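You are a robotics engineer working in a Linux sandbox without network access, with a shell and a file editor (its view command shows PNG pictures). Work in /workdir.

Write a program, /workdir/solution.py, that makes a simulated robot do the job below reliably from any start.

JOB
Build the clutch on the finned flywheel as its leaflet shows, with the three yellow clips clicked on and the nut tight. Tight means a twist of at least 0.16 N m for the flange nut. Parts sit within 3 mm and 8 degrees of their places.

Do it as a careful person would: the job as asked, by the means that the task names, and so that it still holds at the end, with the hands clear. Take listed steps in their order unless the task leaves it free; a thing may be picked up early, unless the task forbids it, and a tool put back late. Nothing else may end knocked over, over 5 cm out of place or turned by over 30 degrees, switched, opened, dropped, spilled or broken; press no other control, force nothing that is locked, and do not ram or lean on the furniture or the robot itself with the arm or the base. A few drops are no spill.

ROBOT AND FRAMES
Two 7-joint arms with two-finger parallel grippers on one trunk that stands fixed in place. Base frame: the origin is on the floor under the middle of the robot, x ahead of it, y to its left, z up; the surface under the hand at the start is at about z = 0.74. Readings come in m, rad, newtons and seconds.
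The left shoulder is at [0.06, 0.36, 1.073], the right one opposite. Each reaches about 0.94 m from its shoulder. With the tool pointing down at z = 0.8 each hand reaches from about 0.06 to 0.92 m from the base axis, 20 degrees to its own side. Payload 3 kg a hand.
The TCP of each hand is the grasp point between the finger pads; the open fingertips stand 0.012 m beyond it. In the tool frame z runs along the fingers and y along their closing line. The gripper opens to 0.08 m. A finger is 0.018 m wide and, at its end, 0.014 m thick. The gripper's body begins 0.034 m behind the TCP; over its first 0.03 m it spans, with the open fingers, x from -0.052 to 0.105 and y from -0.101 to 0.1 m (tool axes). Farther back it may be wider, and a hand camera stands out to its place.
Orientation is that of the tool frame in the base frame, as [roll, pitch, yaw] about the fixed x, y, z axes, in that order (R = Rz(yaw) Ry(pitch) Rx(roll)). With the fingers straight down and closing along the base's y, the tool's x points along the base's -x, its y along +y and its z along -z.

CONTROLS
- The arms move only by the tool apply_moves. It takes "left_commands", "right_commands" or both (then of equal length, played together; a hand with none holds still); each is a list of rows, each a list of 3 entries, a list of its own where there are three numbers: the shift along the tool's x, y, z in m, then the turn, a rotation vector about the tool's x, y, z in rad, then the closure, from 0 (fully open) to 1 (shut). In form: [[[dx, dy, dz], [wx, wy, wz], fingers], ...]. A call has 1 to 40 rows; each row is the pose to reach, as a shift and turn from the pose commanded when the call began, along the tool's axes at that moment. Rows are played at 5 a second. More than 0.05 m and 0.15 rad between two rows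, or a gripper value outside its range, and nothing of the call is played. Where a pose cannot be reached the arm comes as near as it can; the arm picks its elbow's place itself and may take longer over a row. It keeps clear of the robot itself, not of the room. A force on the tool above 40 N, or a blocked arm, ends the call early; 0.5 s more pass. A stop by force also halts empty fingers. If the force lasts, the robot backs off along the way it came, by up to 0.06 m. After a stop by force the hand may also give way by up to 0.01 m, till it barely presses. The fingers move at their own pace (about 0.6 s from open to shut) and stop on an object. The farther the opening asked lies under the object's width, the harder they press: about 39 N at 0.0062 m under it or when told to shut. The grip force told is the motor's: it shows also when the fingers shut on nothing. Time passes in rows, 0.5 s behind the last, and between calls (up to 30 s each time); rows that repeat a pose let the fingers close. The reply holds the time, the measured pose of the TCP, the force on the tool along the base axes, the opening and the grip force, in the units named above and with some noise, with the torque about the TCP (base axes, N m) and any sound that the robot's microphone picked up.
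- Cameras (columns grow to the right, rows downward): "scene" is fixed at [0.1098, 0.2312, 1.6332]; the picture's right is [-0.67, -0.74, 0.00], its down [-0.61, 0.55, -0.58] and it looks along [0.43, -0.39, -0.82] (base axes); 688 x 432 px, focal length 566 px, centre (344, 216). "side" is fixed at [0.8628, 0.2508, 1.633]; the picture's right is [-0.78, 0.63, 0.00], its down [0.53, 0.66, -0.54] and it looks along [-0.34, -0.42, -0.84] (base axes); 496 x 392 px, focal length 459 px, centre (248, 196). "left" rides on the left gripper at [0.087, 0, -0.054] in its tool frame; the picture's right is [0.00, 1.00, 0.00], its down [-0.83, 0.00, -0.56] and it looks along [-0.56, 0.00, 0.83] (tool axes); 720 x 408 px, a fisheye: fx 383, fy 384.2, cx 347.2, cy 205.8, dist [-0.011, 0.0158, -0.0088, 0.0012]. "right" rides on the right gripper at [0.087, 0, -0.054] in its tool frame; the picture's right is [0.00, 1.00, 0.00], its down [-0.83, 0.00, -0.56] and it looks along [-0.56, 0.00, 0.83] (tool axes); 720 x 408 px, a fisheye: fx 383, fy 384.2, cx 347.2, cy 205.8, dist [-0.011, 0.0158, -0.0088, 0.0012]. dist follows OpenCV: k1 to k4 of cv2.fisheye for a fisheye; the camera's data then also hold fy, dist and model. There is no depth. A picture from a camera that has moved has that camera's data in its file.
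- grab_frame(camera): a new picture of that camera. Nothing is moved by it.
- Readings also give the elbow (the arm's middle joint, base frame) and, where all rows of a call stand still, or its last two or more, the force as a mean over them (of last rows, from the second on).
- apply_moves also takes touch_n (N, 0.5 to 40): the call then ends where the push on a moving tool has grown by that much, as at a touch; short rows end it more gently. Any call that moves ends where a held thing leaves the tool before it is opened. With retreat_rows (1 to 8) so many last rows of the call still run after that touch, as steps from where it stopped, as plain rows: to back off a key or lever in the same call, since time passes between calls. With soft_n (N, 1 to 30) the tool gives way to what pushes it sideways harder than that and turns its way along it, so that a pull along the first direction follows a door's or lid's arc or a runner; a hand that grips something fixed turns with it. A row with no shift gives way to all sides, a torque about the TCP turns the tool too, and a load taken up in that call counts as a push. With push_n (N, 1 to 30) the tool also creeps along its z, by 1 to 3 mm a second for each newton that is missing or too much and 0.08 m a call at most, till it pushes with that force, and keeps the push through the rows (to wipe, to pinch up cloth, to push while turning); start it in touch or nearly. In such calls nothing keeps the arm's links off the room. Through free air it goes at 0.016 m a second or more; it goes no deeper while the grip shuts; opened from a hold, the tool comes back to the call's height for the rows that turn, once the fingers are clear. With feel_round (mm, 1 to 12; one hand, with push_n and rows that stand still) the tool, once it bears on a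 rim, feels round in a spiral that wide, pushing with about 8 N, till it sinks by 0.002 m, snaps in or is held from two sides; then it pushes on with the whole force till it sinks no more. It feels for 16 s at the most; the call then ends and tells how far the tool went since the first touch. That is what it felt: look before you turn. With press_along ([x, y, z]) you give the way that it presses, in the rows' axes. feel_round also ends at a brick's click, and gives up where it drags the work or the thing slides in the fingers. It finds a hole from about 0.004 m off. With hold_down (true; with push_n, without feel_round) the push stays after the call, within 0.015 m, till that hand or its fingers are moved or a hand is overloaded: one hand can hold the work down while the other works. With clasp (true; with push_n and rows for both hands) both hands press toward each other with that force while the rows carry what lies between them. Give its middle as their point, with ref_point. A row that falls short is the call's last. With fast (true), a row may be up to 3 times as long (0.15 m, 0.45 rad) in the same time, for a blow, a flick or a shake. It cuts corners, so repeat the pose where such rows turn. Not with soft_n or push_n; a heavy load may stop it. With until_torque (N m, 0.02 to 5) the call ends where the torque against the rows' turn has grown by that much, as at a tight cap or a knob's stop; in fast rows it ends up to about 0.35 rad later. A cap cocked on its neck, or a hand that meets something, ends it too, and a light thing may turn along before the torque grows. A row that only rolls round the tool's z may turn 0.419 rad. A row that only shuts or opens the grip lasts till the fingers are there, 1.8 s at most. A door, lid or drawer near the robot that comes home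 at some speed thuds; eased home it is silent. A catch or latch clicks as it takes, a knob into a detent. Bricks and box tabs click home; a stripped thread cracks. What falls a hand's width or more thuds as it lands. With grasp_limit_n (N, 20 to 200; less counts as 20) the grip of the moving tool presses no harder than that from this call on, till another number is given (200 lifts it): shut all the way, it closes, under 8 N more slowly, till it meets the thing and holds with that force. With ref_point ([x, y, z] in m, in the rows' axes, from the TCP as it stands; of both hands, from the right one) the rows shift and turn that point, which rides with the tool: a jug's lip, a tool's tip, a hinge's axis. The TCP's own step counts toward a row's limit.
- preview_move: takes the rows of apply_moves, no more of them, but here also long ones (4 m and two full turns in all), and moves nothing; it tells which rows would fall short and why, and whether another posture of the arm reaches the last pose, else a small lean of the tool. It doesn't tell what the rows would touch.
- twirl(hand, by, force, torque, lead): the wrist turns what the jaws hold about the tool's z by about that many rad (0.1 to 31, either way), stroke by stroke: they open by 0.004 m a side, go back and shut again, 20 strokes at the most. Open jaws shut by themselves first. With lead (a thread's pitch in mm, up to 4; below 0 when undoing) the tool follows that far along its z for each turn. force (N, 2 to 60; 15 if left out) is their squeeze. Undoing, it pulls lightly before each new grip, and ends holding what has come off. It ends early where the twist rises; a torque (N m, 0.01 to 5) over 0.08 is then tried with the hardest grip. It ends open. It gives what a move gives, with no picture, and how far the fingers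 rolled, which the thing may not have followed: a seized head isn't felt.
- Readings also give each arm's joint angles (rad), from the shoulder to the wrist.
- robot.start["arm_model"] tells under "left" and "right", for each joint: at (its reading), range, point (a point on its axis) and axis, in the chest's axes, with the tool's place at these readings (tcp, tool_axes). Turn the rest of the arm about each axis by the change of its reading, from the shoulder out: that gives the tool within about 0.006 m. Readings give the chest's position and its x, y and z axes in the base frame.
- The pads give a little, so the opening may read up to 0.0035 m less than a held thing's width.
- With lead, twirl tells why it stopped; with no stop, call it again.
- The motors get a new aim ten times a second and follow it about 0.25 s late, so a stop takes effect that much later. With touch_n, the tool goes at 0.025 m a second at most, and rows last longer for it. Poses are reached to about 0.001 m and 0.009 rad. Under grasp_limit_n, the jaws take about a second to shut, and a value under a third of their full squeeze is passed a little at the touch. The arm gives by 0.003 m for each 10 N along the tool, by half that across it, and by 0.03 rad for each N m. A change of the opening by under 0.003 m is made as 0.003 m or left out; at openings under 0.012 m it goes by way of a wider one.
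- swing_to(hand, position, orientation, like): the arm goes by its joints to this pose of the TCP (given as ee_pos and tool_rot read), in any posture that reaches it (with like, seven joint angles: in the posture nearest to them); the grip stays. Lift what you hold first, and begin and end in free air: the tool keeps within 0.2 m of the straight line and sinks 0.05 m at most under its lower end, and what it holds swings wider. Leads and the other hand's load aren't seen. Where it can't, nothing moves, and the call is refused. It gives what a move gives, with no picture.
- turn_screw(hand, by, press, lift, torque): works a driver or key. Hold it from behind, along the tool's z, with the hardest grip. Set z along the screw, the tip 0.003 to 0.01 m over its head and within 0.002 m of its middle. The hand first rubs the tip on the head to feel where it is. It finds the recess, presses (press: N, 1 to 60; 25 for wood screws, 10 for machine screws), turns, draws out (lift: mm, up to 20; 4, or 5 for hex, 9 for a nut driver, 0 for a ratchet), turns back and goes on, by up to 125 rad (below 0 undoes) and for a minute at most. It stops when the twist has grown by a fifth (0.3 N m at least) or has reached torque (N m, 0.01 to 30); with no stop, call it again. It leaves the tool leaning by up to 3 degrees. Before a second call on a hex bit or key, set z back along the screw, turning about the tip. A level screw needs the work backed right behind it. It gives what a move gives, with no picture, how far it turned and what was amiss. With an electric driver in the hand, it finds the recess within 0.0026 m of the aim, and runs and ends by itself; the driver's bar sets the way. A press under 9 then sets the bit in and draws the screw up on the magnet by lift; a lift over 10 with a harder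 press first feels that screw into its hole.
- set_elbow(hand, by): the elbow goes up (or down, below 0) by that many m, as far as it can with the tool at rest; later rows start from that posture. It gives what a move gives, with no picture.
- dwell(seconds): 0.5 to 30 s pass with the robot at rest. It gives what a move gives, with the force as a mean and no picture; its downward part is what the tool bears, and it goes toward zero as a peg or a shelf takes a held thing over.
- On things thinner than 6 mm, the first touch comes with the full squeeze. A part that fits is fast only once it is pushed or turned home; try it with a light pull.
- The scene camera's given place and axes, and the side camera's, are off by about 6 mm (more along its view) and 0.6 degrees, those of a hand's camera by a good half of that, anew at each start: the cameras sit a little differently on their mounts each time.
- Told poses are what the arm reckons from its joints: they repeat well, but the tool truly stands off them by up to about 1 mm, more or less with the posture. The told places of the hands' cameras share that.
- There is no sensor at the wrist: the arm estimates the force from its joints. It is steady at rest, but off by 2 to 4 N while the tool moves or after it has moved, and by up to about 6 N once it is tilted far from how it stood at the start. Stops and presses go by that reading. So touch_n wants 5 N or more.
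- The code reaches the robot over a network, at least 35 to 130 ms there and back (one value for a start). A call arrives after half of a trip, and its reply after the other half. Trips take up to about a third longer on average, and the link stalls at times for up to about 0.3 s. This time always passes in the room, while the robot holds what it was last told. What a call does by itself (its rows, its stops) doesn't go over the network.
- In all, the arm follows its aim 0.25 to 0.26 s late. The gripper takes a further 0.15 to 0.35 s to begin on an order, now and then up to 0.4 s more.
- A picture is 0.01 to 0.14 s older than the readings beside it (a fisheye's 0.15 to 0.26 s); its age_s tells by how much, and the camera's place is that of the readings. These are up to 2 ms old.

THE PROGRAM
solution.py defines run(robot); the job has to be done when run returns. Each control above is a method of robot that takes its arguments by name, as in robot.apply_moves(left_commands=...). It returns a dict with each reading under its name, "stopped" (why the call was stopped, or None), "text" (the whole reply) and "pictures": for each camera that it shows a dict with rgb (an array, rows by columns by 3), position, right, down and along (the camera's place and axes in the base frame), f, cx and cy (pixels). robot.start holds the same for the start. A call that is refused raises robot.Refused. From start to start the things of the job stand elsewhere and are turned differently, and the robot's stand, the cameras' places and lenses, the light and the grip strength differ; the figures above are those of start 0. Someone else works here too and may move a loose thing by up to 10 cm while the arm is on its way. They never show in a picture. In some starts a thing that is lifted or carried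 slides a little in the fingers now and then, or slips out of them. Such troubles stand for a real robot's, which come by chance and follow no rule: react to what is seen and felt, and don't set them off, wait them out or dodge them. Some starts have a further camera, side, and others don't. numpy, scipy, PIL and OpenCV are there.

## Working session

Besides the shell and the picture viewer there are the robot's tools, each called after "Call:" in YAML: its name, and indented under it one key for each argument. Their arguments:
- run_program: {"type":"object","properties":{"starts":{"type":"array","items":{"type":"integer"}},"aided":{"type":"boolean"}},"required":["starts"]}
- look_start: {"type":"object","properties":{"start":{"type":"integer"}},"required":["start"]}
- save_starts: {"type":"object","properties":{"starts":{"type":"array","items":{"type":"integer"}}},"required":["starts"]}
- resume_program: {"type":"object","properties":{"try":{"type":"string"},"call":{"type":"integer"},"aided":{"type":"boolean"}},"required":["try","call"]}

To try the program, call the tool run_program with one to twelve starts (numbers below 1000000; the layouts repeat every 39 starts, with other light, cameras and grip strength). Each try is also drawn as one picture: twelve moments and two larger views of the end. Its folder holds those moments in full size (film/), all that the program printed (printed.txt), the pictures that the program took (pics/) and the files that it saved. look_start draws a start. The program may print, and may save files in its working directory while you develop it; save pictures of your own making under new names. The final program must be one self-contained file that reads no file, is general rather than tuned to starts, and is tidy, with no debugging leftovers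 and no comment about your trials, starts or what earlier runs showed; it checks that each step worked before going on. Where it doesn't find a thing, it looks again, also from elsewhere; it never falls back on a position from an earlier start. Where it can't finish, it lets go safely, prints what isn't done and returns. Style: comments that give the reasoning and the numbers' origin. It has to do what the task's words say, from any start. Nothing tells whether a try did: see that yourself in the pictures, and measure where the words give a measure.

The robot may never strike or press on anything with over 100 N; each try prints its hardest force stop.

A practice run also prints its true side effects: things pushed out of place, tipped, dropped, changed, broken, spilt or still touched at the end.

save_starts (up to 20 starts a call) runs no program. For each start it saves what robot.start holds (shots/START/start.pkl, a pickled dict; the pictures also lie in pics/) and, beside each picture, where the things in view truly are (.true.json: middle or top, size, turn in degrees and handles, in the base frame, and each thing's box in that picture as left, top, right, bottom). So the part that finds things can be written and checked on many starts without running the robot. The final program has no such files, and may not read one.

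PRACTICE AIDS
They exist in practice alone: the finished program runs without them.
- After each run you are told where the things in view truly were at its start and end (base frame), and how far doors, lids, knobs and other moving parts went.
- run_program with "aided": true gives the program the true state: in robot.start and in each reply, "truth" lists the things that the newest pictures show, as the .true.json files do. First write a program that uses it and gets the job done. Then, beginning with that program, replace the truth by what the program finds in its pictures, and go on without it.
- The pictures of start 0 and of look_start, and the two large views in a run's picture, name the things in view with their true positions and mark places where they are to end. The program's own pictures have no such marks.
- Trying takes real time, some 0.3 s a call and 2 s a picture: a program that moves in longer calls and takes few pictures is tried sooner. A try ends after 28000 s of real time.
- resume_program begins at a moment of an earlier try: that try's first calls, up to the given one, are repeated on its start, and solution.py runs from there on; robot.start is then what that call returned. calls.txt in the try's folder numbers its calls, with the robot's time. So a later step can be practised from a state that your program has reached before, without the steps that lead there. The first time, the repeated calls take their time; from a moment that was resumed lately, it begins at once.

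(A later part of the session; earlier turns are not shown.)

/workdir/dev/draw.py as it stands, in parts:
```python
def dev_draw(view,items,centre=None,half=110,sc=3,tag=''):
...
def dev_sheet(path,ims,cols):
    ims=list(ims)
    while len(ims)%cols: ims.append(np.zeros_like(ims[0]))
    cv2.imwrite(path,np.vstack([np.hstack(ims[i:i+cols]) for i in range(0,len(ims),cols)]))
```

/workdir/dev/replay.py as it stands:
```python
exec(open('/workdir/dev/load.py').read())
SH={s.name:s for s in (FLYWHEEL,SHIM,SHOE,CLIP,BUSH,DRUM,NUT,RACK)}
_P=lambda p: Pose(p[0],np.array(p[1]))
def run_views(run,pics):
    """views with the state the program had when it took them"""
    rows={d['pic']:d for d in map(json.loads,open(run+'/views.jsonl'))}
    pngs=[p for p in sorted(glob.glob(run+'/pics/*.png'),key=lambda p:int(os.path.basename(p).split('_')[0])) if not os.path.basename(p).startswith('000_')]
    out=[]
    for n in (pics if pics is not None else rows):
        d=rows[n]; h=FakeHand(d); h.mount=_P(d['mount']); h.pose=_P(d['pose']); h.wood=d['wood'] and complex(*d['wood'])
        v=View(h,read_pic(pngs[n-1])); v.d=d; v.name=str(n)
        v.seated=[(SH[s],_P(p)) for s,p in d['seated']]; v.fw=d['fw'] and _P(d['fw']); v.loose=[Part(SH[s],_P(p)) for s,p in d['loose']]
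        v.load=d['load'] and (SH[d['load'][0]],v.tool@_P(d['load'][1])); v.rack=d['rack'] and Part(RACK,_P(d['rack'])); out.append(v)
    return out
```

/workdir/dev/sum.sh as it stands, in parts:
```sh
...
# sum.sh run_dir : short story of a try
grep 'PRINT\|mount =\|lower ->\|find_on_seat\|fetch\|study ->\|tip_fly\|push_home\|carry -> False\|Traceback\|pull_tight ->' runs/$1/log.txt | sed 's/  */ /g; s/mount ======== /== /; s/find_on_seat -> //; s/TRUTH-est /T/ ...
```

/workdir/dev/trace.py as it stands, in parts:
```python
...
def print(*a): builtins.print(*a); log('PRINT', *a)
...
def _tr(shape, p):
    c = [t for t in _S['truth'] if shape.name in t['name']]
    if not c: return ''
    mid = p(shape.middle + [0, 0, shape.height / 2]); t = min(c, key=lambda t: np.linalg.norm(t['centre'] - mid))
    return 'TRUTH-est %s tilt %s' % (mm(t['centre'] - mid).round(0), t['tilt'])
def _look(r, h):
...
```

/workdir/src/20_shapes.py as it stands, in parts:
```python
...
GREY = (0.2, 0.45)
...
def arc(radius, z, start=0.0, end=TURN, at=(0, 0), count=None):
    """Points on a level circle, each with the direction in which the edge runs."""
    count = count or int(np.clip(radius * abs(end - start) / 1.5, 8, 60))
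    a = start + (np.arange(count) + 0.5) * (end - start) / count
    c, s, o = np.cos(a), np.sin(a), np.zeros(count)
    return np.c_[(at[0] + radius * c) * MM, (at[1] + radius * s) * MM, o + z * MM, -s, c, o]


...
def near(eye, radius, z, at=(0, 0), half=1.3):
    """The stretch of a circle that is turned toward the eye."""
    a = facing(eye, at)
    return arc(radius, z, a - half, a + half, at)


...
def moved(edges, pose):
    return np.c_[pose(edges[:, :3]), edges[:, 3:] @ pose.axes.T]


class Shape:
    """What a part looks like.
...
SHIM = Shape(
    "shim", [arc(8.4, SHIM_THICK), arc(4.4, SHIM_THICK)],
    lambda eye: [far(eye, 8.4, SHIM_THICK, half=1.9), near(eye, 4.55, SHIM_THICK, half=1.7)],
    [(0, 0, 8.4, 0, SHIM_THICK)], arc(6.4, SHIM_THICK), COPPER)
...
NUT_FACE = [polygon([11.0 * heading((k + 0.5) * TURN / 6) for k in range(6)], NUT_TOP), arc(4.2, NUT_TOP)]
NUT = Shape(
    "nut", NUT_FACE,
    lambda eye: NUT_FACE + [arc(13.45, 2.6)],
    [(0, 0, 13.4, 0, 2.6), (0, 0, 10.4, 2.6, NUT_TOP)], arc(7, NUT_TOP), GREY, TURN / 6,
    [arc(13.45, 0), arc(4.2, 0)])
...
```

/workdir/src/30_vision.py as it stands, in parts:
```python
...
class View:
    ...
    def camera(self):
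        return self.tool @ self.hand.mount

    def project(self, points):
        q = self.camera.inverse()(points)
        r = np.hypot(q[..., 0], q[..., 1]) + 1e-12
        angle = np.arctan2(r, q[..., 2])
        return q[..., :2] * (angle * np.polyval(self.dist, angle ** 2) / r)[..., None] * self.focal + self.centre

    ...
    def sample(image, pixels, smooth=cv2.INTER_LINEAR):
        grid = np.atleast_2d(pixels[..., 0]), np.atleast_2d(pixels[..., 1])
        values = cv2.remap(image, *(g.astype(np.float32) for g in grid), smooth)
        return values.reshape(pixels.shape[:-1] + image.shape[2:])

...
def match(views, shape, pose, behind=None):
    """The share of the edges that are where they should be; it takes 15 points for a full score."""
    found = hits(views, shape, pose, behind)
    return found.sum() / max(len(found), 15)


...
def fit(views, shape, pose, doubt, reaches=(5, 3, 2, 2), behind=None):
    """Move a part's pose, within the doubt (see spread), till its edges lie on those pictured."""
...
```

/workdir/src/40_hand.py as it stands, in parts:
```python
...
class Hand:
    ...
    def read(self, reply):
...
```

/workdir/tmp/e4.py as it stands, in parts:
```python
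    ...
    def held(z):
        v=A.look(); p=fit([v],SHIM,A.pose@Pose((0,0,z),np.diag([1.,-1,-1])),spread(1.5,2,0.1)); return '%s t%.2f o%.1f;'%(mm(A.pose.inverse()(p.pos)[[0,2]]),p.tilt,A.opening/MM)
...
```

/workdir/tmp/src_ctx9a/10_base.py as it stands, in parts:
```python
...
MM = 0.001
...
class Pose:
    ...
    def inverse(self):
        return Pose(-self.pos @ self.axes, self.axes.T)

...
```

```bash
cd /workdir && for r in 104 106 108; do echo "=== $r"; awk '/======== nut/{f=1} f' runs/041_start$r/log.txt | grep 'PRINT\|mount =\|lower ->\|find_on_seat\|fetch\|study\|tip_fly\|push_home\|carry\|Traceback\|pull_tight ->\| load \|line_up ->\|take \|survey ->' | sed 's/  */ /g; s/mount ======== /== /; s/find_on_seat -> //; s/TRUTH-est /T/' | cut -c1-130 | head -42; done
```

```text
=== 104
 495 604 == nut
 499 610 take nut [ 682.2 -402.4 0. ] y45.6 t0.00 right yaw -1.82 lean 0.00 feel 0
 509 621 load nut [ 0.6 0. 15.7] shift [ 0.6 0. -0.7] tilt 0.01 m0.96 
 509 621 carry -> False
 513 631 load nut [-0.9 -0.1 16.7] shift [-1.5 -0.1 0.9] tilt 0.01 m0.88 
 519 636 load nut [-1.9 -0.1 17.2] shift [-1. 0. 0.6] tilt 0.01 m0.94 
 522 639 load nut [-2.3 -0.1 17.4] shift [-0.4 0. 0.2] tilt 0.02 m0.92 
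 526 642 load nut [-2.3 -0.1 17.4] shift [ 0. -0. -0.] tilt 0.01 m0.98 
 528 644 line_up -> goal [ 717.5 -157.5 80.1] off [-0.6 0.4 12.7]
 529 646 lower -> 9.5
 532 648 load nut [-2.5 -0.1 17.5] shift [-0.2 0. 0.1] tilt 0.02 m0.96 
 536 651 load nut [-2.5 -0. 17.5] shift [-0. 0. 0.] tilt 0.02 m0.94 
 536 651 line_up -> goal [ 717.7 -157.9 80.2] off [-0. 0.4 13.1]
 537 654 lower -> 9.1
 545 669 nut None m0.35 None
 548 672 nut None m0.35 None
 548 672 PRINT Setback 1: the nut is not on its seat.
 588 716 survey -> fw [ 714.4 -158.5 0.2] y48.0 t0.00; 
 658 796 survey -> fw [ 713.5 -156.7 0.2] y48.0 t0.00; 
 662 808 == nut
 662 808 tip_flywheel 
 662 808 take flywheel [ 715.2 -157.8 0.4] y47.3 t0.00 right yaw 2.40 lean 0.00 feel 0
 669 820 PRINT Setback 2: the right hand did not get where it was sent.
 710 865 survey -> fw [ 714.4 -158.5 0.2] y48.0 t0.00; 
 780 941 survey -> fw [ 712.4 -156.9 0.2] y52.0 t0.00; 
 780 941 study ['nut'] [ 568.4 -466.3]
 787 959 study -> nut [ 566.1 -460.9 13.2] y-48.3 t3.13 ax [-0.01 -0.01 -1. ] 
 791 967 == nut
 791 967 fetch nut
 791 967 take nut [ 566.1 -460.9 13.2] y-48.3 t3.13 right yaw -1.57 lean 0.40 feel 0
 802 984 load nut [-1.4 -0.7 4.2] shift [-0. -0.7 -0.5] tilt 3.08 m0.69 
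 803 993 carry -> True
 806 998 == nut
 812 1007 study ['nut'] [ 520. -150.]
 822 1020 study -> nut [ 514. -148.5 12.8] y166.7 t1.87 ax [ 0.03 -0.95 -0.3 ] 
 822 1020 fetch nut
 822 1020 take nut [ 514. -148.5 12.8] y166.7 t1.87 right yaw 1.61 lean 0.40 feel 0
 833 1039 load nut [-3.1 -0. 6.7] shift [ 1.4 0. -1.7] tilt 1.87 m0.67 
 834 1042 carry -> True
 837 1047 == nut
 844 1058 take nut [ 524.7 -149. 0.2] y-145.2 t0.00 right yaw 0.08 lean 0.00 feel 0
 854 1068 load nut [-0.3 -0.1 16.6] shift [ 0.1 -0.1 -0.5] tilt 0.01 m1.00 
=== 106
 559 714 == nut
 559 714 fetch nut
 563 720 take nut [823.5 -44.9 -0.4] y48.4 t0.00 right yaw 3.46 lean -0.45 feel 0
 573 731 load nut [-7.9 0.1 17.8] shift [-0.2 0.1 0.1] tilt 0.03 m0.92 
 574 736 carry -> True
 577 741 == nut
 584 755 take nut [ 530.2 -109.9 -0.4] y-2.9 t0.00 right yaw 0.47 lean 0.00 feel 0
 595 768 load nut [ 0.5 -0. 17. ] shift [ 0.4 -0. -0.3] tilt 0.00 m0.94 
 596 774 carry -> True
 598 775 load nut [ 0.4 0.1 17.1] shift [-0.1 0.1 0. ] tilt 0.01 m0.89 
 601 779 load nut [-4.1 0. 19.6] shift [-4.5 -0.1 2.5] tilt 0.03 m0.98 
 606 783 load nut [-3.6 0. 19.3] shift [ 0.5 -0. -0.3] tilt 0.03 m0.96 
 610 786 load nut [-3.4 0. 19.1] shift [ 0.2 0. -0.1] tilt 0.02 m0.96 
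 614 789 load nut [-3.3 0. 19.1] shift [ 0.1 -0. -0.1] tilt 0.02 m0.96 
 616 791 line_up -> goal [ 642.9 -113.5 81.2] off [-0.1 -0. 13.4]
 617 794 lower -> 9.0
 623 807 nut None m0.31 None
 626 810 nut None m0.40 None
 626 810 PRINT Setback 2: the nut is not on its seat.
 666 857 survey -> fw [ 639.3 -114.1 -0.4] y86.0 t0.00; 
 733 935 survey -> fw [ 639.2 -114.1 -0.4] y86.0 t0.00; 
 733 935 study ['nut'] [284.2 151.5]
 744 956 study -> None
 749 965 == nut
 749 965 tip_flywheel 
 749 965 take flywheel [ 639.8 -114.4 -0.2] y85.5 t0.00 right yaw -0.86 lean 0.00 feel 0
 757 982 PRINT Setback 3: the jaws closed to 21.1 mm on the flywheel.
 799 1030 survey -> fw [ 634.6 -118.3 -0.4] y84.0 t0.00; 
 866 1105 survey -> fw [ 635.8 -118.6 -0.4] y88.0 t0.00; 
 866 1105 study ['nut'] [286.2 150.7]
 877 1124 study -> None
 882 1134 == nut
 882 1134 tip_flywheel 
 882 1134 take flywheel [ 635. -118.4 -0.3] y85.1 t0.00 right yaw 3.06 lean 0.00 feel 0
 893 1151 load flywheel [ 0.2 0. 74.2] shift [ 0.5 -0.1 -0.5] tilt 0.01 m0.74 
 899 1166 PRINT Setback 4: a nut was not to be seen on the table.
 939 1213 survey -> fw [ 632.2 -119.2 -0.4] y100.0 t0.00; 
1006 1288 survey -> fw [ 632.3 -118.9 -0.4] y100.0 t0.00; 
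1006 1288 study ['nut'] [284.6 150.8]
1017 1307 study -> None
1022 1316 == nut
1022 1316 tip_flywheel 
=== 108
 560 714 == nut
 564 719 take nut [ 706.4 -276.2 0.2] y30.8 t0.00 right yaw 2.11 lean 0.00 feel 0
 575 732 load nut [ 0.4 0. 16.7] shift [ 0.2 0. -0.4] tilt 0.01 m0.96 
 576 736 carry -> True
 578 737 load nut [-1.5 -0. 17.8] shift [-1.9 -0. 1.1] tilt 0.00 m0.92 
 582 741 load nut [-2.5 0. 18.4] shift [-1. 0. 0.7] tilt 0.01 m0.92 
 585 744 load nut [-2.9 0.1 18.7] shift [-0.5 0.1 0.2] tilt 0.02 m0.94 
 589 747 load nut [-3.2 0.1 18.9] shift [-0.3 0.1 0.2] tilt 0.02 m0.96 
 593 750 load nut [-3.4 0.2 19. ] shift [-0.2 0. 0.1] tilt 0.02 m0.96 
 594 751 line_up -> goal [ 687.1 -136.6 81.5] off [-0.1 -0.2 12.9]
 595 754 lower -> 8.8
 602 768 nut None m0.32 None
 605 772 nut None m0.28 None
 605 772 PRINT Setback 3: the nut is not on its seat.
 645 820 PRINT Setback 4: the flywheel is not to be seen.
 685 866 PRINT Setback 5: the flywheel is not to be seen.
 725 912 survey -> fw [ 689. -130.4 0.2] y32.0 t0.00; nut [628. -91.]
 729 921 == nut
 729 921 fetch nut
 732 927 take nut [628.1 -90.5 0.2] y35.4 t0.00 right yaw -0.95 lean 0.30 feel 0
 742 939 load nut [ 7.1 -0.1 17.1] shift [ 0.2 -0.1 -0.7] tilt 0.01 m0.82 
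 744 943 carry -> True
 747 948 == nut
 750 951 take nut [ 570.9 -120.8 0.2] y90.6 t0.00 right yaw 0.01 lean 0.00 feel 0
 760 962 load nut [ 0.5 0. 16.5] shift [ 0.6 0. -0.5] tilt 0.00 m0.98 
 761 969 carry -> True
 763 970 load nut [-1.4 0.1 17.6] shift [-1.9 0. 1.1] tilt 0.00 m0.84 
 766 974 load nut [-2.5 0. 18.3] shift [-1.1 -0. 0.7] tilt 0.02 m0.96 
 770 977 load nut [-3. 0. 18.6] shift [-0.5 0. 0.3] tilt 0.02 m0.98 
 770 977 line_up -> goal [ 686.7 -136.9 81. ] off [-0.4 -0.1 13.2]
 771 980 lower -> 9.0
 777 993 nut None m0.35 None
 780 997 nut None m0.44 None
 780 997 PRINT Setback 6: the nut is not on its seat.
 820 1044 survey -> fw [ 681.1 -139.6 0.2] y22.0 t0.00; 
 887 1123 survey -> fw [ 680.7 -138.8 0.2] y20.0 t0.00; 
 891 1135 == nut
 891 1135 tip_flywheel 
 891 1135 take flywheel [ 684.1 -137.2 0.4] y72.1 t0.00 right yaw 2.83 lean 0.00 feel 0
 898 1147 PRINT Setback 7: the right hand did not get where it was sent.
 899 1148 PRINT Given up, as the right hand did not get where it was sent. Not done: 1 x nut.
```

```bash
cd /workdir && for r in runs/039* runs/040* runs/041*; do for sh in nut; do echo -n "${r:5} "; grep " load $sh\|lower ->" $r/log.txt | awk -v s="load $sh" '$0~s{f=1} f' | sed 's/  */ /g; s/.*load [a-z]* \(\[[^]]*\]\).*/\1/; s/.*lower -> /L/' | tr -d '\n' | cut -c1-190; echo; done; done; grep -n "look -> pic" runs/041_start108/log.txt | awk '$2>=575 && $2<=594' | cut -c1-60
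```

```text
039_start84 [-0.4 -0. 16.5][-0.4 0.1 16.5][-0.2 0. 16.3]L8.0

039_start86 [-0. -0.1 15.8][ 0.2 -0. 15.7][ 0.2 0. 15.7]L7.7

039_start88 
039_start89 [ 0.4 -0.1 16.4][-1.4 -0.1 17.5][-2.4 -0.1 18.1][-2.9 -0.1 18.4][-3.1 -0.2 18.5]L9.0

039_start90 [-0.1 -0.1 17.1][ 0. -0.1 17.1][ 0.1 -0.1 17. ][ 0.2 -0.1 17. ][ 0.3 -0.1 16.9]L7.8

039_start92 [ 0.4 0. 17.1][-0.3 -0. 16.4][-0.1 0.1 16.2][-0.2 0.1 16.3][-0.2 0.1 16.3][-0.2 0.1 16.3]L7.5

040_start100 [ 0.5 0.1 16. ][ 0.7 -0. 16. ][ 0.9 -0. 15.9]L8.1

040_start101 [-0.6 -0.1 16.6][-0.6 -0. 16.6][-0.6 -0. 16.6][-0.7 -0. 16.6]L7.6

040_start88 
040_start93 [ 0.8 0. 16.8][ 0.9 0. 16.7][ 1.1 0.2 16.6][ 1. -0.1 16.6][ 1.1 0.1 16.5]L8.5

040_start95 [ 0.8 -0.1 16.7][ 0.8 -0.1 16.7][ 0.9 0. 16.7][ 0.8 0. 16.7][ 0.6 -0. 16.8][ 0.7 -0. 16.8]L7.7

040_start98 
041_start103 [ 0.6 -0.1 16.3][ 0.5 0. 16.4][ 0.5 -0.1 16.4]L7.8

041_start104 [ 0.6 0. 15.7][-0.9 -0.1 16.7][-1.9 -0.1 17.2][-2.3 -0.1 17.4][-2.3 -0.1 17.4]L9.5[-2.5 -0.1 17.5][-2.5 -0. 17.5]L9.1[-1.4 -0.7 4.2][-3.1 -0. 6.7][-0.3 -0.1 16.6][-0.3 -0. 16.6][-2.1 -0.1 17

041_start106 [-7.9 0.1 17.8][ 0.5 -0. 17. ][ 0.4 0.1 17.1][-4.1 0. 19.6][-3.6 0. 19.3][-3.4 0. 19.1][-3.3 0. 19.1]L9.0

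041_start108 [ 0.4 0. 16.7][-1.5 -0. 17.8][-2.5 0. 18.4][-2.9 0.1 18.7][-3.2 0.1 18.9][-3.4 0.2 19. ]L8.8[ 7.1 -0.1 17.1][ 0.5 0. 16.5][-1.4 0.1 17.6][-2.5 0. 18.3][-3. 0. 18.6]L9.0

041_start88 [ 1. -0.1 16.6][ 1. 0. 16.6][ 1. 0. 16.5]L8.1

041_start98 [ 0.3 -0.1 16.3][ 0.8 -0. 16.6][ 0.9 -0.1 16.6][ 0.5 -0.1 16.8][ 0.2 -0.1 17. ][ 0.1 -0. 17. ]L7.3

781: 575   732    look -> pic 138 yaw 2.10 lean 0.00 elbow [
785: 578   737   look -> pic 139 yaw 3.22 lean 0.00 elbow [ 
791: 582   741    look -> pic 140 yaw 3.22 lean 0.00 elbow [
795: 585   744    look -> pic 141 yaw 3.22 lean 0.00 elbow [
800: 589   747    look -> pic 142 yaw 3.22 lean 0.00 elbow [
805: 593   750    look -> pic 143 yaw 3.22 lean 0.00 elbow [
```

```bash
cd /workdir && cat > tmp/m6.py <<'E'
exec(open('/workdir/dev/replay.py').read())
vs=run_views('runs/041_start108',[138,139,140,143])
first=vs[1].tool.inverse()@vs[1].load[1]; last=vs[3].tool.inverse()@vs[3].load[1]
ims=[dev_draw(v,[(NUT,v.tool@h)],(v.tool@first)((0,0,0.007)),55,3,'%s m%.2f'%(v.name,match([v],NUT,v.tool@h))) for h in (first,last) for v in vs]
dev_sheet('tmp/v.png',ims,4)
E
python3 tmp/m6.py
```

```text
(no output)
```

View /workdir/tmp/v.png

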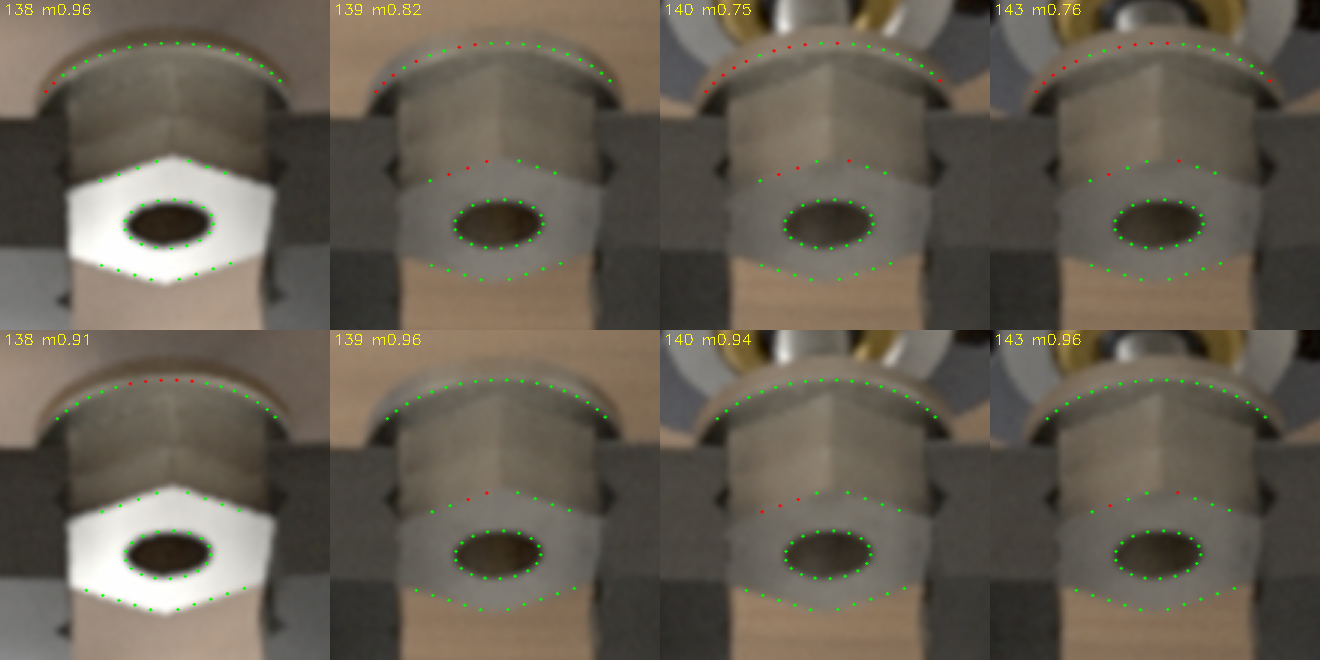

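```bash
cd /workdir && cat > tmp/m7.py <<'E'
exec(open('/workdir/dev/replay.py').read())
import re
def held_sets(name,runs='runs/0[34][0189]*'):
    """groups of in-hand views: (run, [views]); the first view's d['load'] is the pose predicted from the table"""
    out=[]
    for r in sorted(glob.glob(runs)):
        if not os.path.exists(r+'/views.jsonl'): continue
        rows=list(map(json.loads,open(r+'/views.jsonl'))); cur=[]
        for d in rows+[dict(load=None)]:
            if d['load'] and d['load'][0]==name: cur.append(d['pic'])
            elif cur: out.append((r,cur)); cur=[]
    return out
if __name__=='__main__':
  TOP=Shape('t',NUT_FACE,lambda e:NUT_FACE,NUT.solids/MM,arc(7,14),GREY)
  rs=np.arange(11.5,14.6,0.2); zs=np.arange(-1,4.6,0.25); acc=[]
  for r,pics in held_sets('nut'):
    if len(pics)<3: continue
    vs=run_views(r,pics); held=vs[0].tool.inverse()@vs[0].load[1]
    if (vs[0].tool@held).tilt>0.1: continue
    for v in vs[:3]:
        ray=v.tool(held((0,0,0.01)))-v.camera.pos; ray/=np.linalg.norm(ray)
        D=np.zeros((6,6)); D[:3,:3]=(np.eye(3)-np.outer(ray,ray))*0.001; D[5,5]=0.03
        p=fit([v],TOP,v.tool@held,D); eye=p.inverse()(v.camera.pos)
        g=np.exp(v.image); mag=np.sqrt((cv2.Sobel(g,-1,1,0)**2+cv2.Sobel(g,-1,0,1)**2).sum(2))/g.mean(2)/8
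        m=np.array([[v.sample(mag,v.project(moved(near(eye,a,z,half=1.0),p)[:,:3])).mean() for a in rs] for z in zs]); acc.append(m/m.max())
  A=np.mean(acc,0); print(len(acc)); print('     ',' '.join('%4.1f'%a for a in rs))
  for z,row in zip(zs,A): print('%5.2f'%z,' '.join('%4d'%(100*a) for a in row))
E
python3 tmp/m7.py
```

```text
54
      11.5 11.7 11.9 12.1 12.3 12.5 12.7 12.9 13.1 13.3 13.5 13.7 13.9 14.1 14.3 14.5
-1.00   29   33   41   51   60   65   63   57   47   40   35   34   33   32   32   32
-0.75   29   28   31   39   49   59   65   64   58   48   40   36   33   32   31   32
-0.50   34   29   26   29   37   48   59   66   65   58   48   40   35   33   31   31
-0.25   43   35   29   26   28   35   47   59   66   66   59   49   40   34   31   31
 0.00   52   45   37   30   25   26   34   46   58   66   66   59   49   40   33   31
 0.25   60   55   47   38   30   24   24   32   45   57   65   65   59   49   39   34
 0.50   62   62   57   49   40   30   24   23   30   43   56   64   64   59   49   40
 0.75   59   62   63   60   52   41   31   22   22   30   42   55   62   63   58   49
 1.00   54   57   62   65   62   55   43   31   22   21   29   42   53   61   62   57
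 1.25   54   54   56   61   65   65   58   45   32   22   21   29   41   52   59   60
 1.50   56   55   54   55   59   65   67   61   47   32   23   22   29   40   50   56
 1.75   53   58   58   55   54   57   65   68   63   49   33   23   23   30   39   47
 2.00   43   53   60   61   57   53   55   63   69   65   51   35   25   24   29   37
 2.25   34   43   54   63   65   59   52   52   62   69   66   53   36   27   25   29
 2.50   28   34   43   54   64   68   61   52   50   59   69   68   55   39   29   27
 2.75   25   29   34   42   54   66   70   63   52   48   57   68   68   57   42   31
 3.00   25   27   29   33   42   55   67   72   66   52   46   55   66   68   58   45
 3.25   27   27   27   28   33   42   56   69   74   68   53   45   52   64   67   60
 3.50   31   29   28   27   28   33   43   57   70   76   69   54   45   49   60   65
 3.75   35   33   30   28   27   29   34   45   59   72   76   70   55   45   47   57
 4.00   39   38   34   30   28   28   29   36   47   61   72   76   69   56   45   46
 4.25   42   43   40   35   31   29   28   31   38   50   63   72   74   68   56   46
 4.50   43   46   45   40   35   31   29   30   33   41   54   65   71   71   66   56
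```

```bash
cd /workdir && for r in runs/03[4-9]* runs/04*; do grep " load " $r/log.txt | sed 's/\[ */[/g; s/  */ /g' | awk -v r=${r:5} '{s=$0; sub(/.*shift \[/,"",s); sub(/\].*/,"",s); split(s,a," "); if (a[1]*a[1]+a[3]*a[3]>1.5) print r,$0}' | cut -c1-135; done | grep -v "nut\|flywheel"
```

```text
034_start40  287 321 load shoe [5. 1.5 14.9] shift [1.6 -1.4 -1.3] tilt 0.03 m0.94 TRUTH-est [0. 2. -1.] tilt 1
034_start40  427 506 load clip [4.3 0.1 5.6] shift [1.3 0.1 -2.9] tilt 2.98 m0.78 TRUTH-est [-1. 1. -1.] tilt 0
034_start46  151 182 load shim [6.2 -0.4 18.7] shift [6.1 -0.3 6.3] tilt 0.02 m0.65 TRUTH-est [-11. 4. -38.] tilt 0
034_start46  286 331 load shim [-6.1 -0.2 12.9] shift [-5.5 -0.2 0.6] tilt 0.01 m1.00 TRUTH-est [-1. -0. 1.] tilt 1
034_start48  274 322 load shoe [1.4 2.6 13.9] shift [2.8 -0.3 -2.8] tilt 0.20 m0.50 TRUTH-est [1. -0. -3.] tilt 0
037_start44  152 209 load shoe [10.9 1.9 14.9] shift [1.8 -1. -1.5] tilt 0.03 m0.81 TRUTH-est [1. 2. -1.] tilt 0
037_start46  236 314 load shoe [5. 1.5 2.9] shift [0.8 -0.4 -1.3] tilt 3.13 m0.83 
037_start46  316 417 load shoe [5.2 1.5 2.5] shift [0.8 -0.2 -1.2] tilt 3.13 m0.80 
037_start46  433 577 load clip [4.5 -0.1 9.4] shift [-4. -0.1 1.7] tilt 1.83 m0.65 
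037_start46  538 721 load clip [2.7 0.1 7.3] shift [3. 0.1 -2.9] tilt 1.54 m1.00 
037_start46  764 1003 load bush [-0.3 -0.1 -4.5] shift [0.8 -0.3 -2. ] tilt 3.13 m0.80 
038_start41  283 398 load clip [3.5 -0.3 12.5] shift [0.3 -0.3 -2.4] tilt 1.31 m0.88 TRUTH-est [1. -1. -2.] tilt 90
038_start41  335 489 load clip [6.2 0. 11.7] shift [2.8 0. -2.7] tilt 1.32 m0.73 TRUTH-est [0. -0. -4.] tilt 91
038_start41  356 524 load clip [-5.1 0.1 8.3] shift [-4.3 0.1 -0.1] tilt 2.93 m0.89 TRUTH-est [-3. -0. -2.] tilt 179
038_start41  387 579 load clip [3.5 -1. 12.6] shift [0.7 -1.1 -2. ] tilt 1.31 m0.84 TRUTH-est [1. -1. -2.] tilt 91
038_start41  439 669 load clip [2.6 -0.2 11.5] shift [0.6 -0.2 -2.4] tilt 1.30 m0.87 TRUTH-est [0. -0. -4.] tilt 90
038_start41  491 760 load clip [3.1 0.1 11.7] shift [0.5 0.1 -2.3] tilt 1.31 m0.83 TRUTH-est [-0. 0. -3.] tilt 90
038_start41  604 954 load clip [3.4 -0.7 12.1] shift [0.5 -0.7 -2.3] tilt 1.31 m0.83 TRUTH-est [0. -1. -3.] tilt 92
038_start44  99 134 load shoe [15.4 2.5 11.8] shift [5.1 -0.4 -4. ] tilt 0.02 m0.81 TRUTH-est [6. 2. -2.] tilt 0
038_start44  284 438 load clip [-7.7 4.3 11.3] shift [-7.1 -0. 3.6] tilt 1.53 m0.47 TRUTH-est [-7. 5. 5.] tilt 90
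038_start44  312 476 load clip [2.9 4.3 5.3] shift [3.4 -0. -2.6] tilt 1.53 m0.47 TRUTH-est [2. -2. -2.] tilt 90
038_start44  358 544 load clip [-4.5 -0.2 11.2] shift [-4.2 -0.2 2.9] tilt 3.01 m0.82 TRUTH-est [-3. 2. 2.] tilt 179
038_start44  388 594 load clip [2.4 4.3 5.6] shift [2.4 -0. -2.3] tilt 1.54 m0.47 TRUTH-est [1. -1. -1.] tilt 90
038_start44  416 633 load clip [-7.3 4.3 10.7] shift [-7.3 -0. 3.4] tilt 1.53 m0.47 TRUTH-est [-8. 4. 5.] tilt 90
038_start44  444 671 load clip [-2.8 3.4 13.1] shift [-3.2 -0.9 5.9] tilt 1.54 m0.47 TRUTH-est [-3. 4. 6.] tilt 90
038_start44  491 737 load clip [-2.7 -0. 10.3] shift [-2.3 -0. 2.2] tilt 2.94 m0.82 TRUTH-est [-2. 1. 1.] tilt 180
038_start44  521 787 load clip [-2.2 5.4 12.6] shift [-1.9 1. 5.3] tilt 1.57 m0.52 TRUTH-est [-3. -0. 6.] tilt 90
038_start44  539 810 load clip [-3.1 -0.2 10.3] shift [-2.3 -0.2 2.2] tilt 2.93 m0.88 TRUTH-est [-2. 1. 1.] tilt 180
038_start44  569 862 load clip [2.6 4.3 5.4] shift [2.3 -0. -2.3] tilt 1.52 m0.47 TRUTH-est [2. -0. -1.] tilt 90
038_start44  597 900 load clip [-7.9 3.3 13.1] shift [-6.7 -1. 5. ] tilt 1.50 m0.62 TRUTH-est [-6. 5. 6.] tilt 90
038_start44  612 921 load bush [-12.2 0.1 11.3] shift [-1.9 -0. 0.4] tilt 1.78 m0.81 TRUTH-est [-0. 2. 0.] tilt 101
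039_start84  384 463 load shoe [-2.8 -1.4 15.6] shift [1. 1.5 -1. ] tilt 0.00 m0.96 
039_start86  77 97 load shim [3.8 -0.1 13.1] shift [3.7 -0.1 0.7] tilt 0.01 m1.00 
039_start89  128 163 load shim [-1.7 -0.1 11.7] shift [-0.9 -0.1 -1. ] tilt 0.02 m0.89 
040_start100  221 286 load shoe [6.3 1.6 13.9] shift [2.5 -1.3 -1.6] tilt 0.02 m0.83 
040_start100  361 462 load clip [3.5 -0.1 12.1] shift [3. 0.1 -2.3] tilt 0.02 m1.00 
040_start100  453 568 load drum [-0. -0. 40.4] shift [0. 0.1 4.2] tilt 0.01 m0.90 
040_start93  233 250 load shoe [5.7 -2. 12.8] shift [4.3 0.9 -3.6] tilt 0.03 m0.71 
040_start93  407 470 load clip [-2.9 0.2 16.6] shift [-3.1 0.2 2.3] tilt 0.02 m1.00 
040_start93  411 473 load clip [0.3 0.1 14.1] shift [3.2 -0.1 -2.5] tilt 0.01 m0.94 
040_start93  444 515 load bush [-3.8 -0.6 38.6] shift [-4.7 -0.5 9. ] tilt 0.02 m0.92 
041_start103  247 316 load shoe [-1.9 1.5 16.9] shift [1. -0. -0.8] tilt 0.01 m0.91 
041_start106  77 112 load shim [-6.2 -0. 12.9] shift [-6.1 -0. -0.2] tilt 0.02 m1.00 
041_start106  145 202 load shim [4.4 -0.3 6.7] shift [5. -0.3 -3.4] tilt 0.18 m0.95 
041_start106  159 214 load shim [-1.5 -0.1 10.6] shift [-5.5 0.3 3.6] tilt 0.17 m0.95 
041_start106  334 428 load shoe [2.7 -2.3 14. ] shift [0.3 0.6 -3.6] tilt 0.02 m0.50 
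041_start98  136 172 load shim [-5.2 0.1 13.7] shift [-5.3 0.1 3.6] tilt 0.03 m1.00 
041_start98  356 448 load shim [-3. 0.1 17.5] shift [-3.2 0.1 4.9] tilt 0.04 m1.00 
```

```bash
cd /workdir && awk '$1>=122 && $1<=160' runs/041_start98/log.txt | grep -v "route\|swing" | sed 's/  */ /g' | cut -c1-140 | head -50; awk '$1>=340 && $1<=378' runs/041_start98/log.txt | grep "load\|look\|lower\|seat" | sed 's/  */ /g' | cut -c1-110
```

```text
 122 158 . l [595.1 -5.9 54.1] o22.8 F [-1.2, 1.1, 2.2] Tz 0.09 e209 
 124 160 look -> pic 32 yaw 0.01 lean 0.00 elbow [0.28 0.21 1.26]
 125 160 . l [594.2 -5.7 47.7] o22.8 F [-0.9, -0.2, 1.2] Tz 0.04 e207 
 126 162 . l [594.9 -6.4 25.1] o22.8 F [-1.1, 0.3, 1.0] Tz 0.15 e202 {'touch_n': 8} 
 127 164 . l [594.9 -6.4 25.1] o15.8 F [-1.2, 0.2, 1.0] Tz 0.15 e202 
 128 165 . l [595. -6.6 39.6] o15.8 F [-1.2, 1.1, -1.3] Tz 0.0 e204 
 130 166 look -> pic 33 yaw 0.01 lean 0.00 elbow [0.28 0.21 1.25]
 130 166 load shim [ 0.1 0.1 10. ] shift [-0.1 0.1 -0.1] tilt 0.00 m1.00 
 131 168 . l [640.3 52.6 57.1] o15.8 F [-2.0, -0.1, -0.5] Tz -0.04 e246 
 131 168 carry -> True
 133 169 look -> pic 34 yaw -0.52 lean 0.00 elbow [0.31 0.25 1.26]
 133 169 load shim [ 0.1 0.1 10.1] shift [-0. -0. 0.1] tilt 0.00 m0.95 
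 133 169 measure_flywheel -> [700. 19.1 -0.3] y30.0 t0.00 m0.94
 134 171 . l [678. 32.6 56.2] o15.8 F [-1.9, 0.7, -1.0] Tz 0.08 e239 
 134 171 line_up 
 136 172 look -> pic 35 yaw -0.52 lean 0.00 elbow [0.32 0.24 1.23]
 136 172 load shim [-5.2 0.1 13.7] shift [-5.3 0.1 3.6] tilt 0.03 m1.00 
 136 172 measure_flywheel -> [700.3 19.5 -0. ] y29.5 t0.00 m0.94
 137 173 . l [674.6 34.2 56.4] o15.8 F [0.8, 0.2, -2.1] Tz 0.07 e238 
 138 173 . l [673. 35. 56.1] o15.8 F [0.5, 0.1, -1.4] Tz 0.17 e239 
 139 174 . l [674.5 34.6 56.5] o15.8 F [0.3, 0.8, -1.6] Tz 0.09 e240 
 141 175 look -> pic 36 yaw -0.53 lean 0.00 elbow [0.32 0.24 1.23]
 141 175 load shim [-5.1 0.1 13.7] shift [ 0.1 -0. -0. ] tilt 0.03 m0.95 
 141 175 measure_flywheel -> [700.3 19.2 -0. ] y29.6 t0.00 m0.96
 141 175 line_up -> goal [674. 34.5 33.6] off [ 0.3 -0. 23.1]
 142 177 . l [674.6 34. 49.5] o15.8 F [-0.4, 1.1, 0.5] Tz 0.13 e237 {'touch_n': 6} ['stopped in row 7 (left hand): the force on the tool cha
 142 177 lower -> 4.8
 143 179 . l [673.8 34.6 49.5] o23.8 F [-0.2, 0.7, 0.1] Tz -0.1 e237 
 144 180 . l [674.2 34.9 99.8] o23.8 F [-1.8, 1.8, -0.4] Tz -0.02 e245 
 144 180 make_sure shim
 147 182 look -> pic 37 yaw -0.53 lean -0.00 elbow [0.32 0.22 1.22]
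 147 182 measure_flywheel -> [700.3 19.3 -0.4] y29.8 t0.00 m0.75
 147 182 find_on_seat -> shim None m0.35 None
 150 185 look -> pic 38 yaw -1.23 lean -0.00 elbow [0.32 0.22 1.22]
 150 185 measure_flywheel -> [700.4 19.4 -0.5] y30.6 t0.00 m0.77
 150 185 find_on_seat -> shim None m0.50 None
 150 185 PRINT Setback 1: the shim is not on its seat.
 150 185 prepare 
 150 185 survey {}
 151 187 . l [705. 5.3 109.5] o80.0 F [-0.5, 0.7, -0.9] Tz 0.01 e222 
 154 191 look -> pic 39 yaw 0.00 lean -0.00 elbow [0.01 0.39 1.39]
 157 194 look -> pic 40 yaw 0.00 lean -0.00 elbow [0.12 0.34 1.39]
 160 196 look -> pic 41 yaw 0.00 lean -0.00 elbow [0.22 0.31 1.36]
 342 432 look -> pic 94 yaw -0.58 lean -0.00 elbow [0.32 0.23 1.23]
 345 435 look -> pic 95 yaw -0.26 lean 0.00 elbow [0.28 0.22 1.27]
 349 439 look -> pic 96 yaw -0.26 lean 0.00 elbow [0.29 0.2 1.24]
 356 448 look -> pic 97 yaw -0.26 lean 0.00 elbow [0.3 0.2 1.23]
 356 448 load shim [-3. 0.1 17.5] shift [-3.2 0.1 4.9] tilt 0.04 m1.00 
 360 452 look -> pic 98 yaw -0.55 lean 0.00 elbow [0.3 0.25 1.26]
 360 452 load shim [-2.7 0.1 17.4] shift [ 0.3 0.1 -0.1] tilt 0.05 m1.00 
 363 454 look -> pic 99 yaw -0.55 lean 0.00 elbow [0.32 0.23 1.23]
 363 454 load shim [-2.7 0.2 17.3] shift [-0. 0. -0.1] tilt 0.06 m0.95 
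 364 457 lower -> 6.6
 369 461 look -> pic 100 yaw -0.54 lean -0.00 elbow [0.32 0.22 1.22]
 369 461 find_on_seat -> shim None m0.38 None
 372 464 look -> pic 101 yaw -1.25 lean 0.00 elbow [0.32 0.22 1.22]
 372 464 find_on_seat -> shim None m0.29 None
 372 464 PRINT Setback 3: the shim is not on its seat.
 376 470 look -> pic 102 yaw 0.00 lean 0.00 elbow [0. 0.39 1.39]
```

```bash
cd /workdir && cat > tmp/m6.py <<'E'
exec(open('/workdir/dev/replay.py').read())
ims=[]
for pics in ([33,34,35,36],[96,97,98,99]):
    vs=run_views('runs/041_start98',pics)
    H=[v.load and v.tool.inverse()@v.load[1] for v in vs]; first=[h for h in H if h][0]; last=H[-1]
    ims+=[dev_draw(v,[(SHIM,v.tool@h)],(v.tool@first).pos,40,4,'%s m%.2f'%(v.name,match([v],SHIM,v.tool@h))) for h in (first,last) for v in vs]
dev_sheet('tmp/v.png',ims[:8]+ims[8:12],4)
E
python3 tmp/m6.py
```

```text
(no output)
```

View /workdir/tmp/v.png

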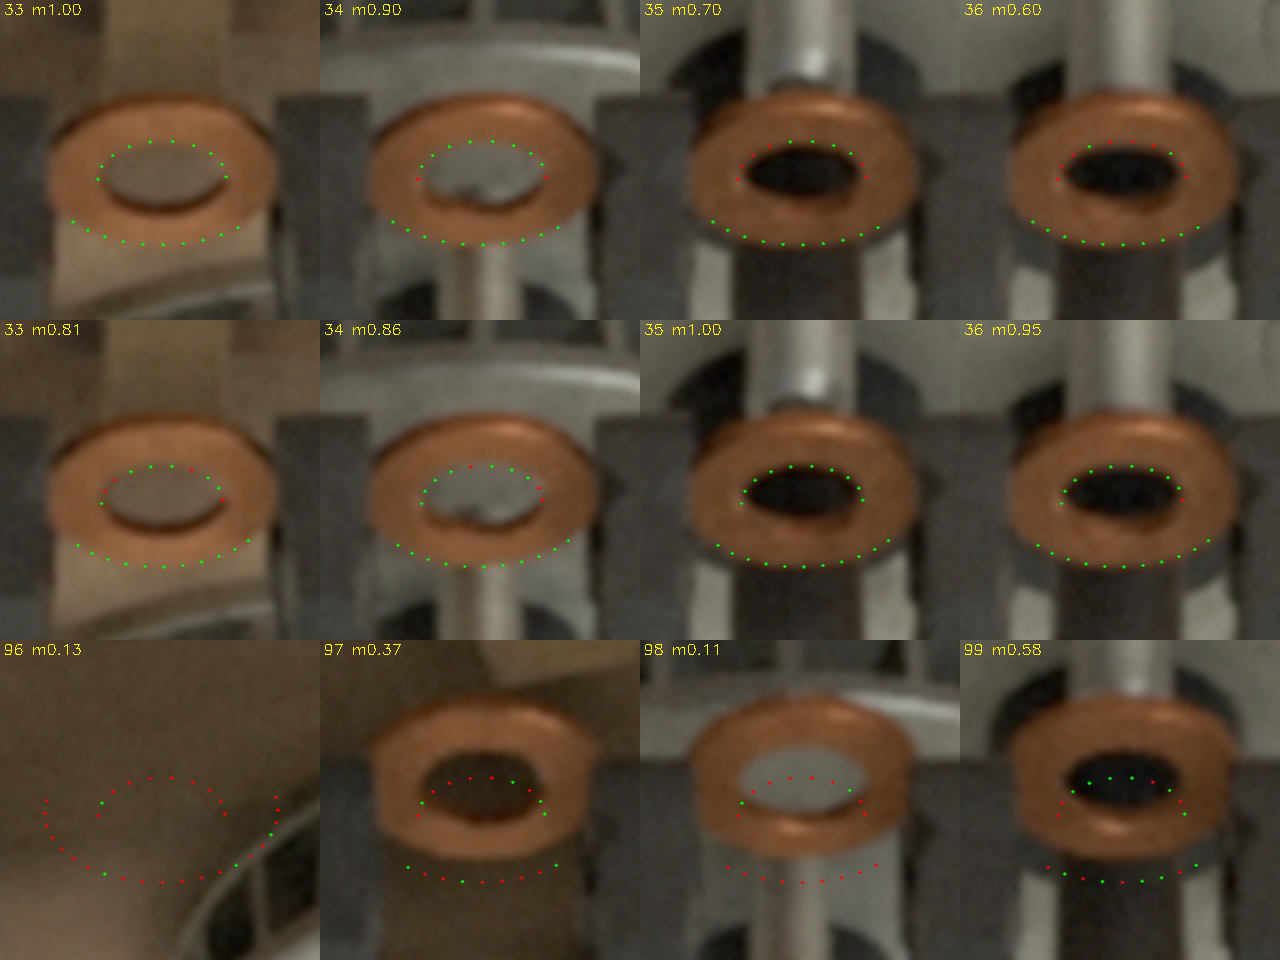

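```bash
cd /workdir && f=runs/041_start108/log.txt; awk '$1>=596 && $1<=606' $f | grep -o "pic [0-9]*" | tr '\n' ' '; awk '$1>=772 && $1<=781' $f | grep -o "pic [0-9]*" | tr '\n' ' '; awk '$1>=885' $f | grep -v route | sed 's/  */ /g' | cut -c1-150 | head -24; echo; awk '$1>=1022' runs/041_start106/log.txt | grep 'PRINT\|fetch\|study\|any_way\|tip_fly\|spots\|take \|survey ->' | sed 's/  */ /g' | cut -c1-170
```

```text
pic 144 pic 145 pic 192 pic 193  885 1122 . r [369.9 -89.9 249.9] o79.9 F [1.7, 1.0, -0.6] Tz 0.1 e-367 swing 
 887 1123 look -> pic 226 yaw 0.00 lean 0.00 elbow [ 0.05 -0.37 1.4 ]
 887 1123 map_out -> None
 887 1123 survey -> fw [ 680.7 -138.8 0.2] y20.0 t0.00; 
 887 1123 look_at_shims -> [594.9 39.4 -0.1] y90.0 t0.00
 887 1123 find_fallen spots []
 888 1132 . r [370.3 -90. 250.2] o79.9 F [1.7, 0.6, 0.4] Tz 0.1 e-367 
 889 1134 . r [ 695.1 -132.9 140.1] o79.9 F [2.1, 0.2, -1.0] Tz 0.14 e-277 swing 
 891 1135 look -> pic 227 yaw 0.42 lean -0.00 elbow [ 0.29 -0.28 1.29]
 891 1135 locate -> True drum [ 684.6 -136.7 22.3] y4.6 t0.00 m0.82 
 891 1135 locate -> True flywheel [ 684.1 -137.2 0.4] y72.1 t0.00 m0.71 
 891 1135 prepare -> right fw [ 684.1 -137.2 0.4] y72.1 t0.00 m0.71 mount [ 7.9 -5.1 -7.4]
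 891 1135 mount ======== nut
 891 1135 tip_flywheel 
 891 1135 take flywheel [ 684.1 -137.2 0.4] y72.1 t0.00 right yaw 2.83 lean 0.00 feel 0
 892 1138 . r [ 694.5 -132.6 140.5] o24.1 F [1.9, 0.4, -1.3] Tz 0.14 e-277 
 893 1143 . r [ 684.6 -137.4 114.3] o24.1 F [0.9, 0.3, 0.2] Tz 0.03 e-277 swing 
 894 1143 . r [ 683.7 -137. 106.1] o24.1 F [-0.1, 0.0, -0.3] Tz 0.05 e-276 
 896 1145 look -> pic 228 yaw 2.83 lean 0.00 elbow [ 0.3 -0.28 1.28]
 897 1146 . r [ 683.9 -137. 97.7] o24.1 F [2.2, -0.1, 1.4] Tz 0.16 e-276 
 898 1147 . r [ 684. -136.8 85.8] o24.1 F [0.5, -1.3, -0.7] Tz 0.05 e-272 {'touch_n': 8} ['stopped in row 5 (right hand): the force on the tool change
 898 1147 PRINT Setback 7: the right hand did not get where it was sent.
 899 1148 . r [ 683.9 -136.7 115.2] o24.1 F [1.7, -1.3, -2.6] Tz -0.08 e-275 
 899 1148 PRINT Given up, as the right hand did not get where it was sent. Not done: 1 x nut.

1022 1316 tip_flywheel 
1022 1316 take flywheel [ 632.7 -118.6 -0.2] y100.3 t0.00 right yaw -0.87 lean 0.00 feel 0
1039 1344 PRINT Setback 5: a nut was not to be seen on the table.
1079 1390 survey -> fw [ 635.3 -119.7 -0.4] y86.0 t0.00; 
1146 1466 survey -> fw [ 636.6 -120. -0.4] y106.0 t0.00; 
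1146 1466 find_fallen spots [[287.0, 150.0]]
1146 1466 study ['nut'] [286.8 149.8]
1157 1485 any_way nut [286.8 149.8] [292.6 153.2 7.4] y-109.7 t1.74 merit 0.31 m0.31
1157 1485 study -> None
1162 1495 tip_flywheel 
1162 1495 take flywheel [ 635.8 -119.4 -0.2] y25.6 t0.00 right yaw 2.02 lean 0.00 feel 0
1176 1521 PRINT Setback 6: the right hand did not get where it was sent.
1222 1575 survey -> fw [ 570. -109.9 -0.4] y16.0 t0.00; 
1289 1652 survey -> fw [ 570. -110.3 -0.4] y16.0 t0.00; 
1289 1652 find_fallen spots [[285.0, 154.0]]
1289 1652 study ['nut'] [284.6 154.3]
1300 1670 any_way nut [284.6 154.3] [290.5 151.6 15.1] y69.4 t1.76 merit 0.35 m0.35
1300 1670 study -> None
1305 1680 tip_flywheel 
1305 1680 take flywheel [ 570.7 -110.2 -0.2] y15.5 t0.00 right yaw -0.52 lean 0.00 feel 0
1322 1708 PRINT Setback 7: a nut was not to be seen on the table.
1322 1708 PRINT Given up, as a nut was not to be seen on the table. Not done: 1 x nut.
```

```bash
cd /workdir && cat > tmp/z.py <<'E'
# z.py half scale cols run:pic ... : crops round the flywheel with the assembly's edges
exec(open('/workdir/dev/replay.py').read())
half,sc,cols=map(int,sys.argv[1:4]); ims=[]
for a in sys.argv[4:]:
    r,p=a.split(':'); v=run_views('runs/'+r,[int(p)])[0]
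    ims.append(dev_draw(v,[],v.fw((0,0,0.045)),half,sc,a[4:]))
dev_sheet('tmp/v.png',ims,cols)
E
awk '$1>=618 && $1<=627' runs/041_start106/log.txt | grep -o "pic [0-9]*" | tr '\n' ' ';  awk '$1>=1155 && $1<=1177' runs/041_start106/log.txt | grep -v route| sed 's/  */ /g' | cut -c1-170
```

```text
pic 144 pic 145 1155 1484 . l [313.6 165.4 114. ] o79.7 F [-0.4, -1.8, 1.6] Tz -0.23 e337 swing 
1157 1485 look -> pic 297 yaw 0.53 lean -0.30 elbow [0.1 0.34 1.4 ]
1157 1485 any_way nut [286.8 149.8] [292.6 153.2 7.4] y-109.7 t1.74 merit 0.31 m0.31
1157 1485 study -> None
1158 1489 . l [379.1 360.4 309.3] o79.7 F [0.5, -1.4, 1.1] Tz -0.12 e360 swing 
1159 1490 . r [ 380.2 -359.5 310.3] o79.7 F [0.8, 2.0, -0.4] Tz 0.19 e-360 
1160 1494 . r [ 649.9 -113.7 139.3] o79.7 F [-1.0, 0.6, -1.9] Tz 0.23 e-273 swing 
1162 1495 look -> pic 298 yaw 0.47 lean -0.00 elbow [ 0.27 -0.27 1.31]
1162 1495 locate -> True drum [ 636.2 -119.1 21.8] y-7.0 t0.00 m0.86 
1162 1495 locate -> True flywheel [ 635.8 -119.4 -0.2] y25.6 t0.00 m0.78 
1162 1495 prepare -> right fw [ 635.8 -119.4 -0.2] y25.6 t0.00 m0.78 mount [ 3. -2. 3.2]
1162 1495 mount ======== nut
1162 1495 tip_flywheel 
1162 1495 take flywheel [ 635.8 -119.4 -0.2] y25.6 t0.00 right yaw 2.02 lean 0.00 feel 0
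1163 1499 . r [ 649.9 -113.5 140. ] o23.6 F [-1.4, 1.0, -1.4] Tz 0.11 e-274 
1164 1502 . r [ 635.7 -119.7 114.3] o23.6 F [-1.0, 1.6, -0.5] Tz 0.28 e-272 swing 
1165 1502 . r [ 635.8 -119.7 104.6] o23.6 F [0.1, 0.5, 0.2] Tz 0.15 e-271 
1167 1504 look -> pic 299 yaw 2.02 lean 0.00 elbow [ 0.27 -0.27 1.3 ]
1168 1504 . r [ 635.4 -119.2 96.6] o23.6 F [-0.4, -0.1, -0.6] Tz 0.08 e-265 
1169 1506 . r [ 636.6 -118.1 75.1] o23.6 F [-1.3, 0.2, 0.8] Tz 0.4 e-262 {'touch_n': 8} 
1170 1508 . r [ 636.5 -118.2 75.1] o7.4 F [-0.7, 0.9, 0.8] Tz 0.27 e-262 
1171 1510 . r [ 636.4 -118.5 89.2] o7.4 F [1.6, 1.7, -7.0] Tz 0.18 e-265 
1173 1511 look -> pic 300 yaw 2.02 lean 0.00 elbow [ 0.28 -0.26 1.29]
1173 1511 load flywheel [-0. -0.1 75.1] shift [-0.2 0. -0.3] tilt 0.01 m0.69 
1174 1514 . r [ 636. -118.9 75.3] o7.4 F [-0.3, -0.9, -7.0] Tz 0.43 e-263 
1175 1517 . r [603. -48.6 86.5] o7.1 F [-1.6, 1.0, -7.7] Tz 0.46 e-127 
1176 1521 . r [ 637.1 -117. 81.7] o7.1 F [-2.5, 4.6, 3.2] Tz 0.1 e-264 
1176 1521 PRINT Setback 6: the right hand did not get where it was sent.
1176 1521 put_down flywheel
1177 1522 . r [ 636.1 -118.3 81.7] o7.1 F [0.4, 3.3, -4.5] Tz 0.31 e-264 
```

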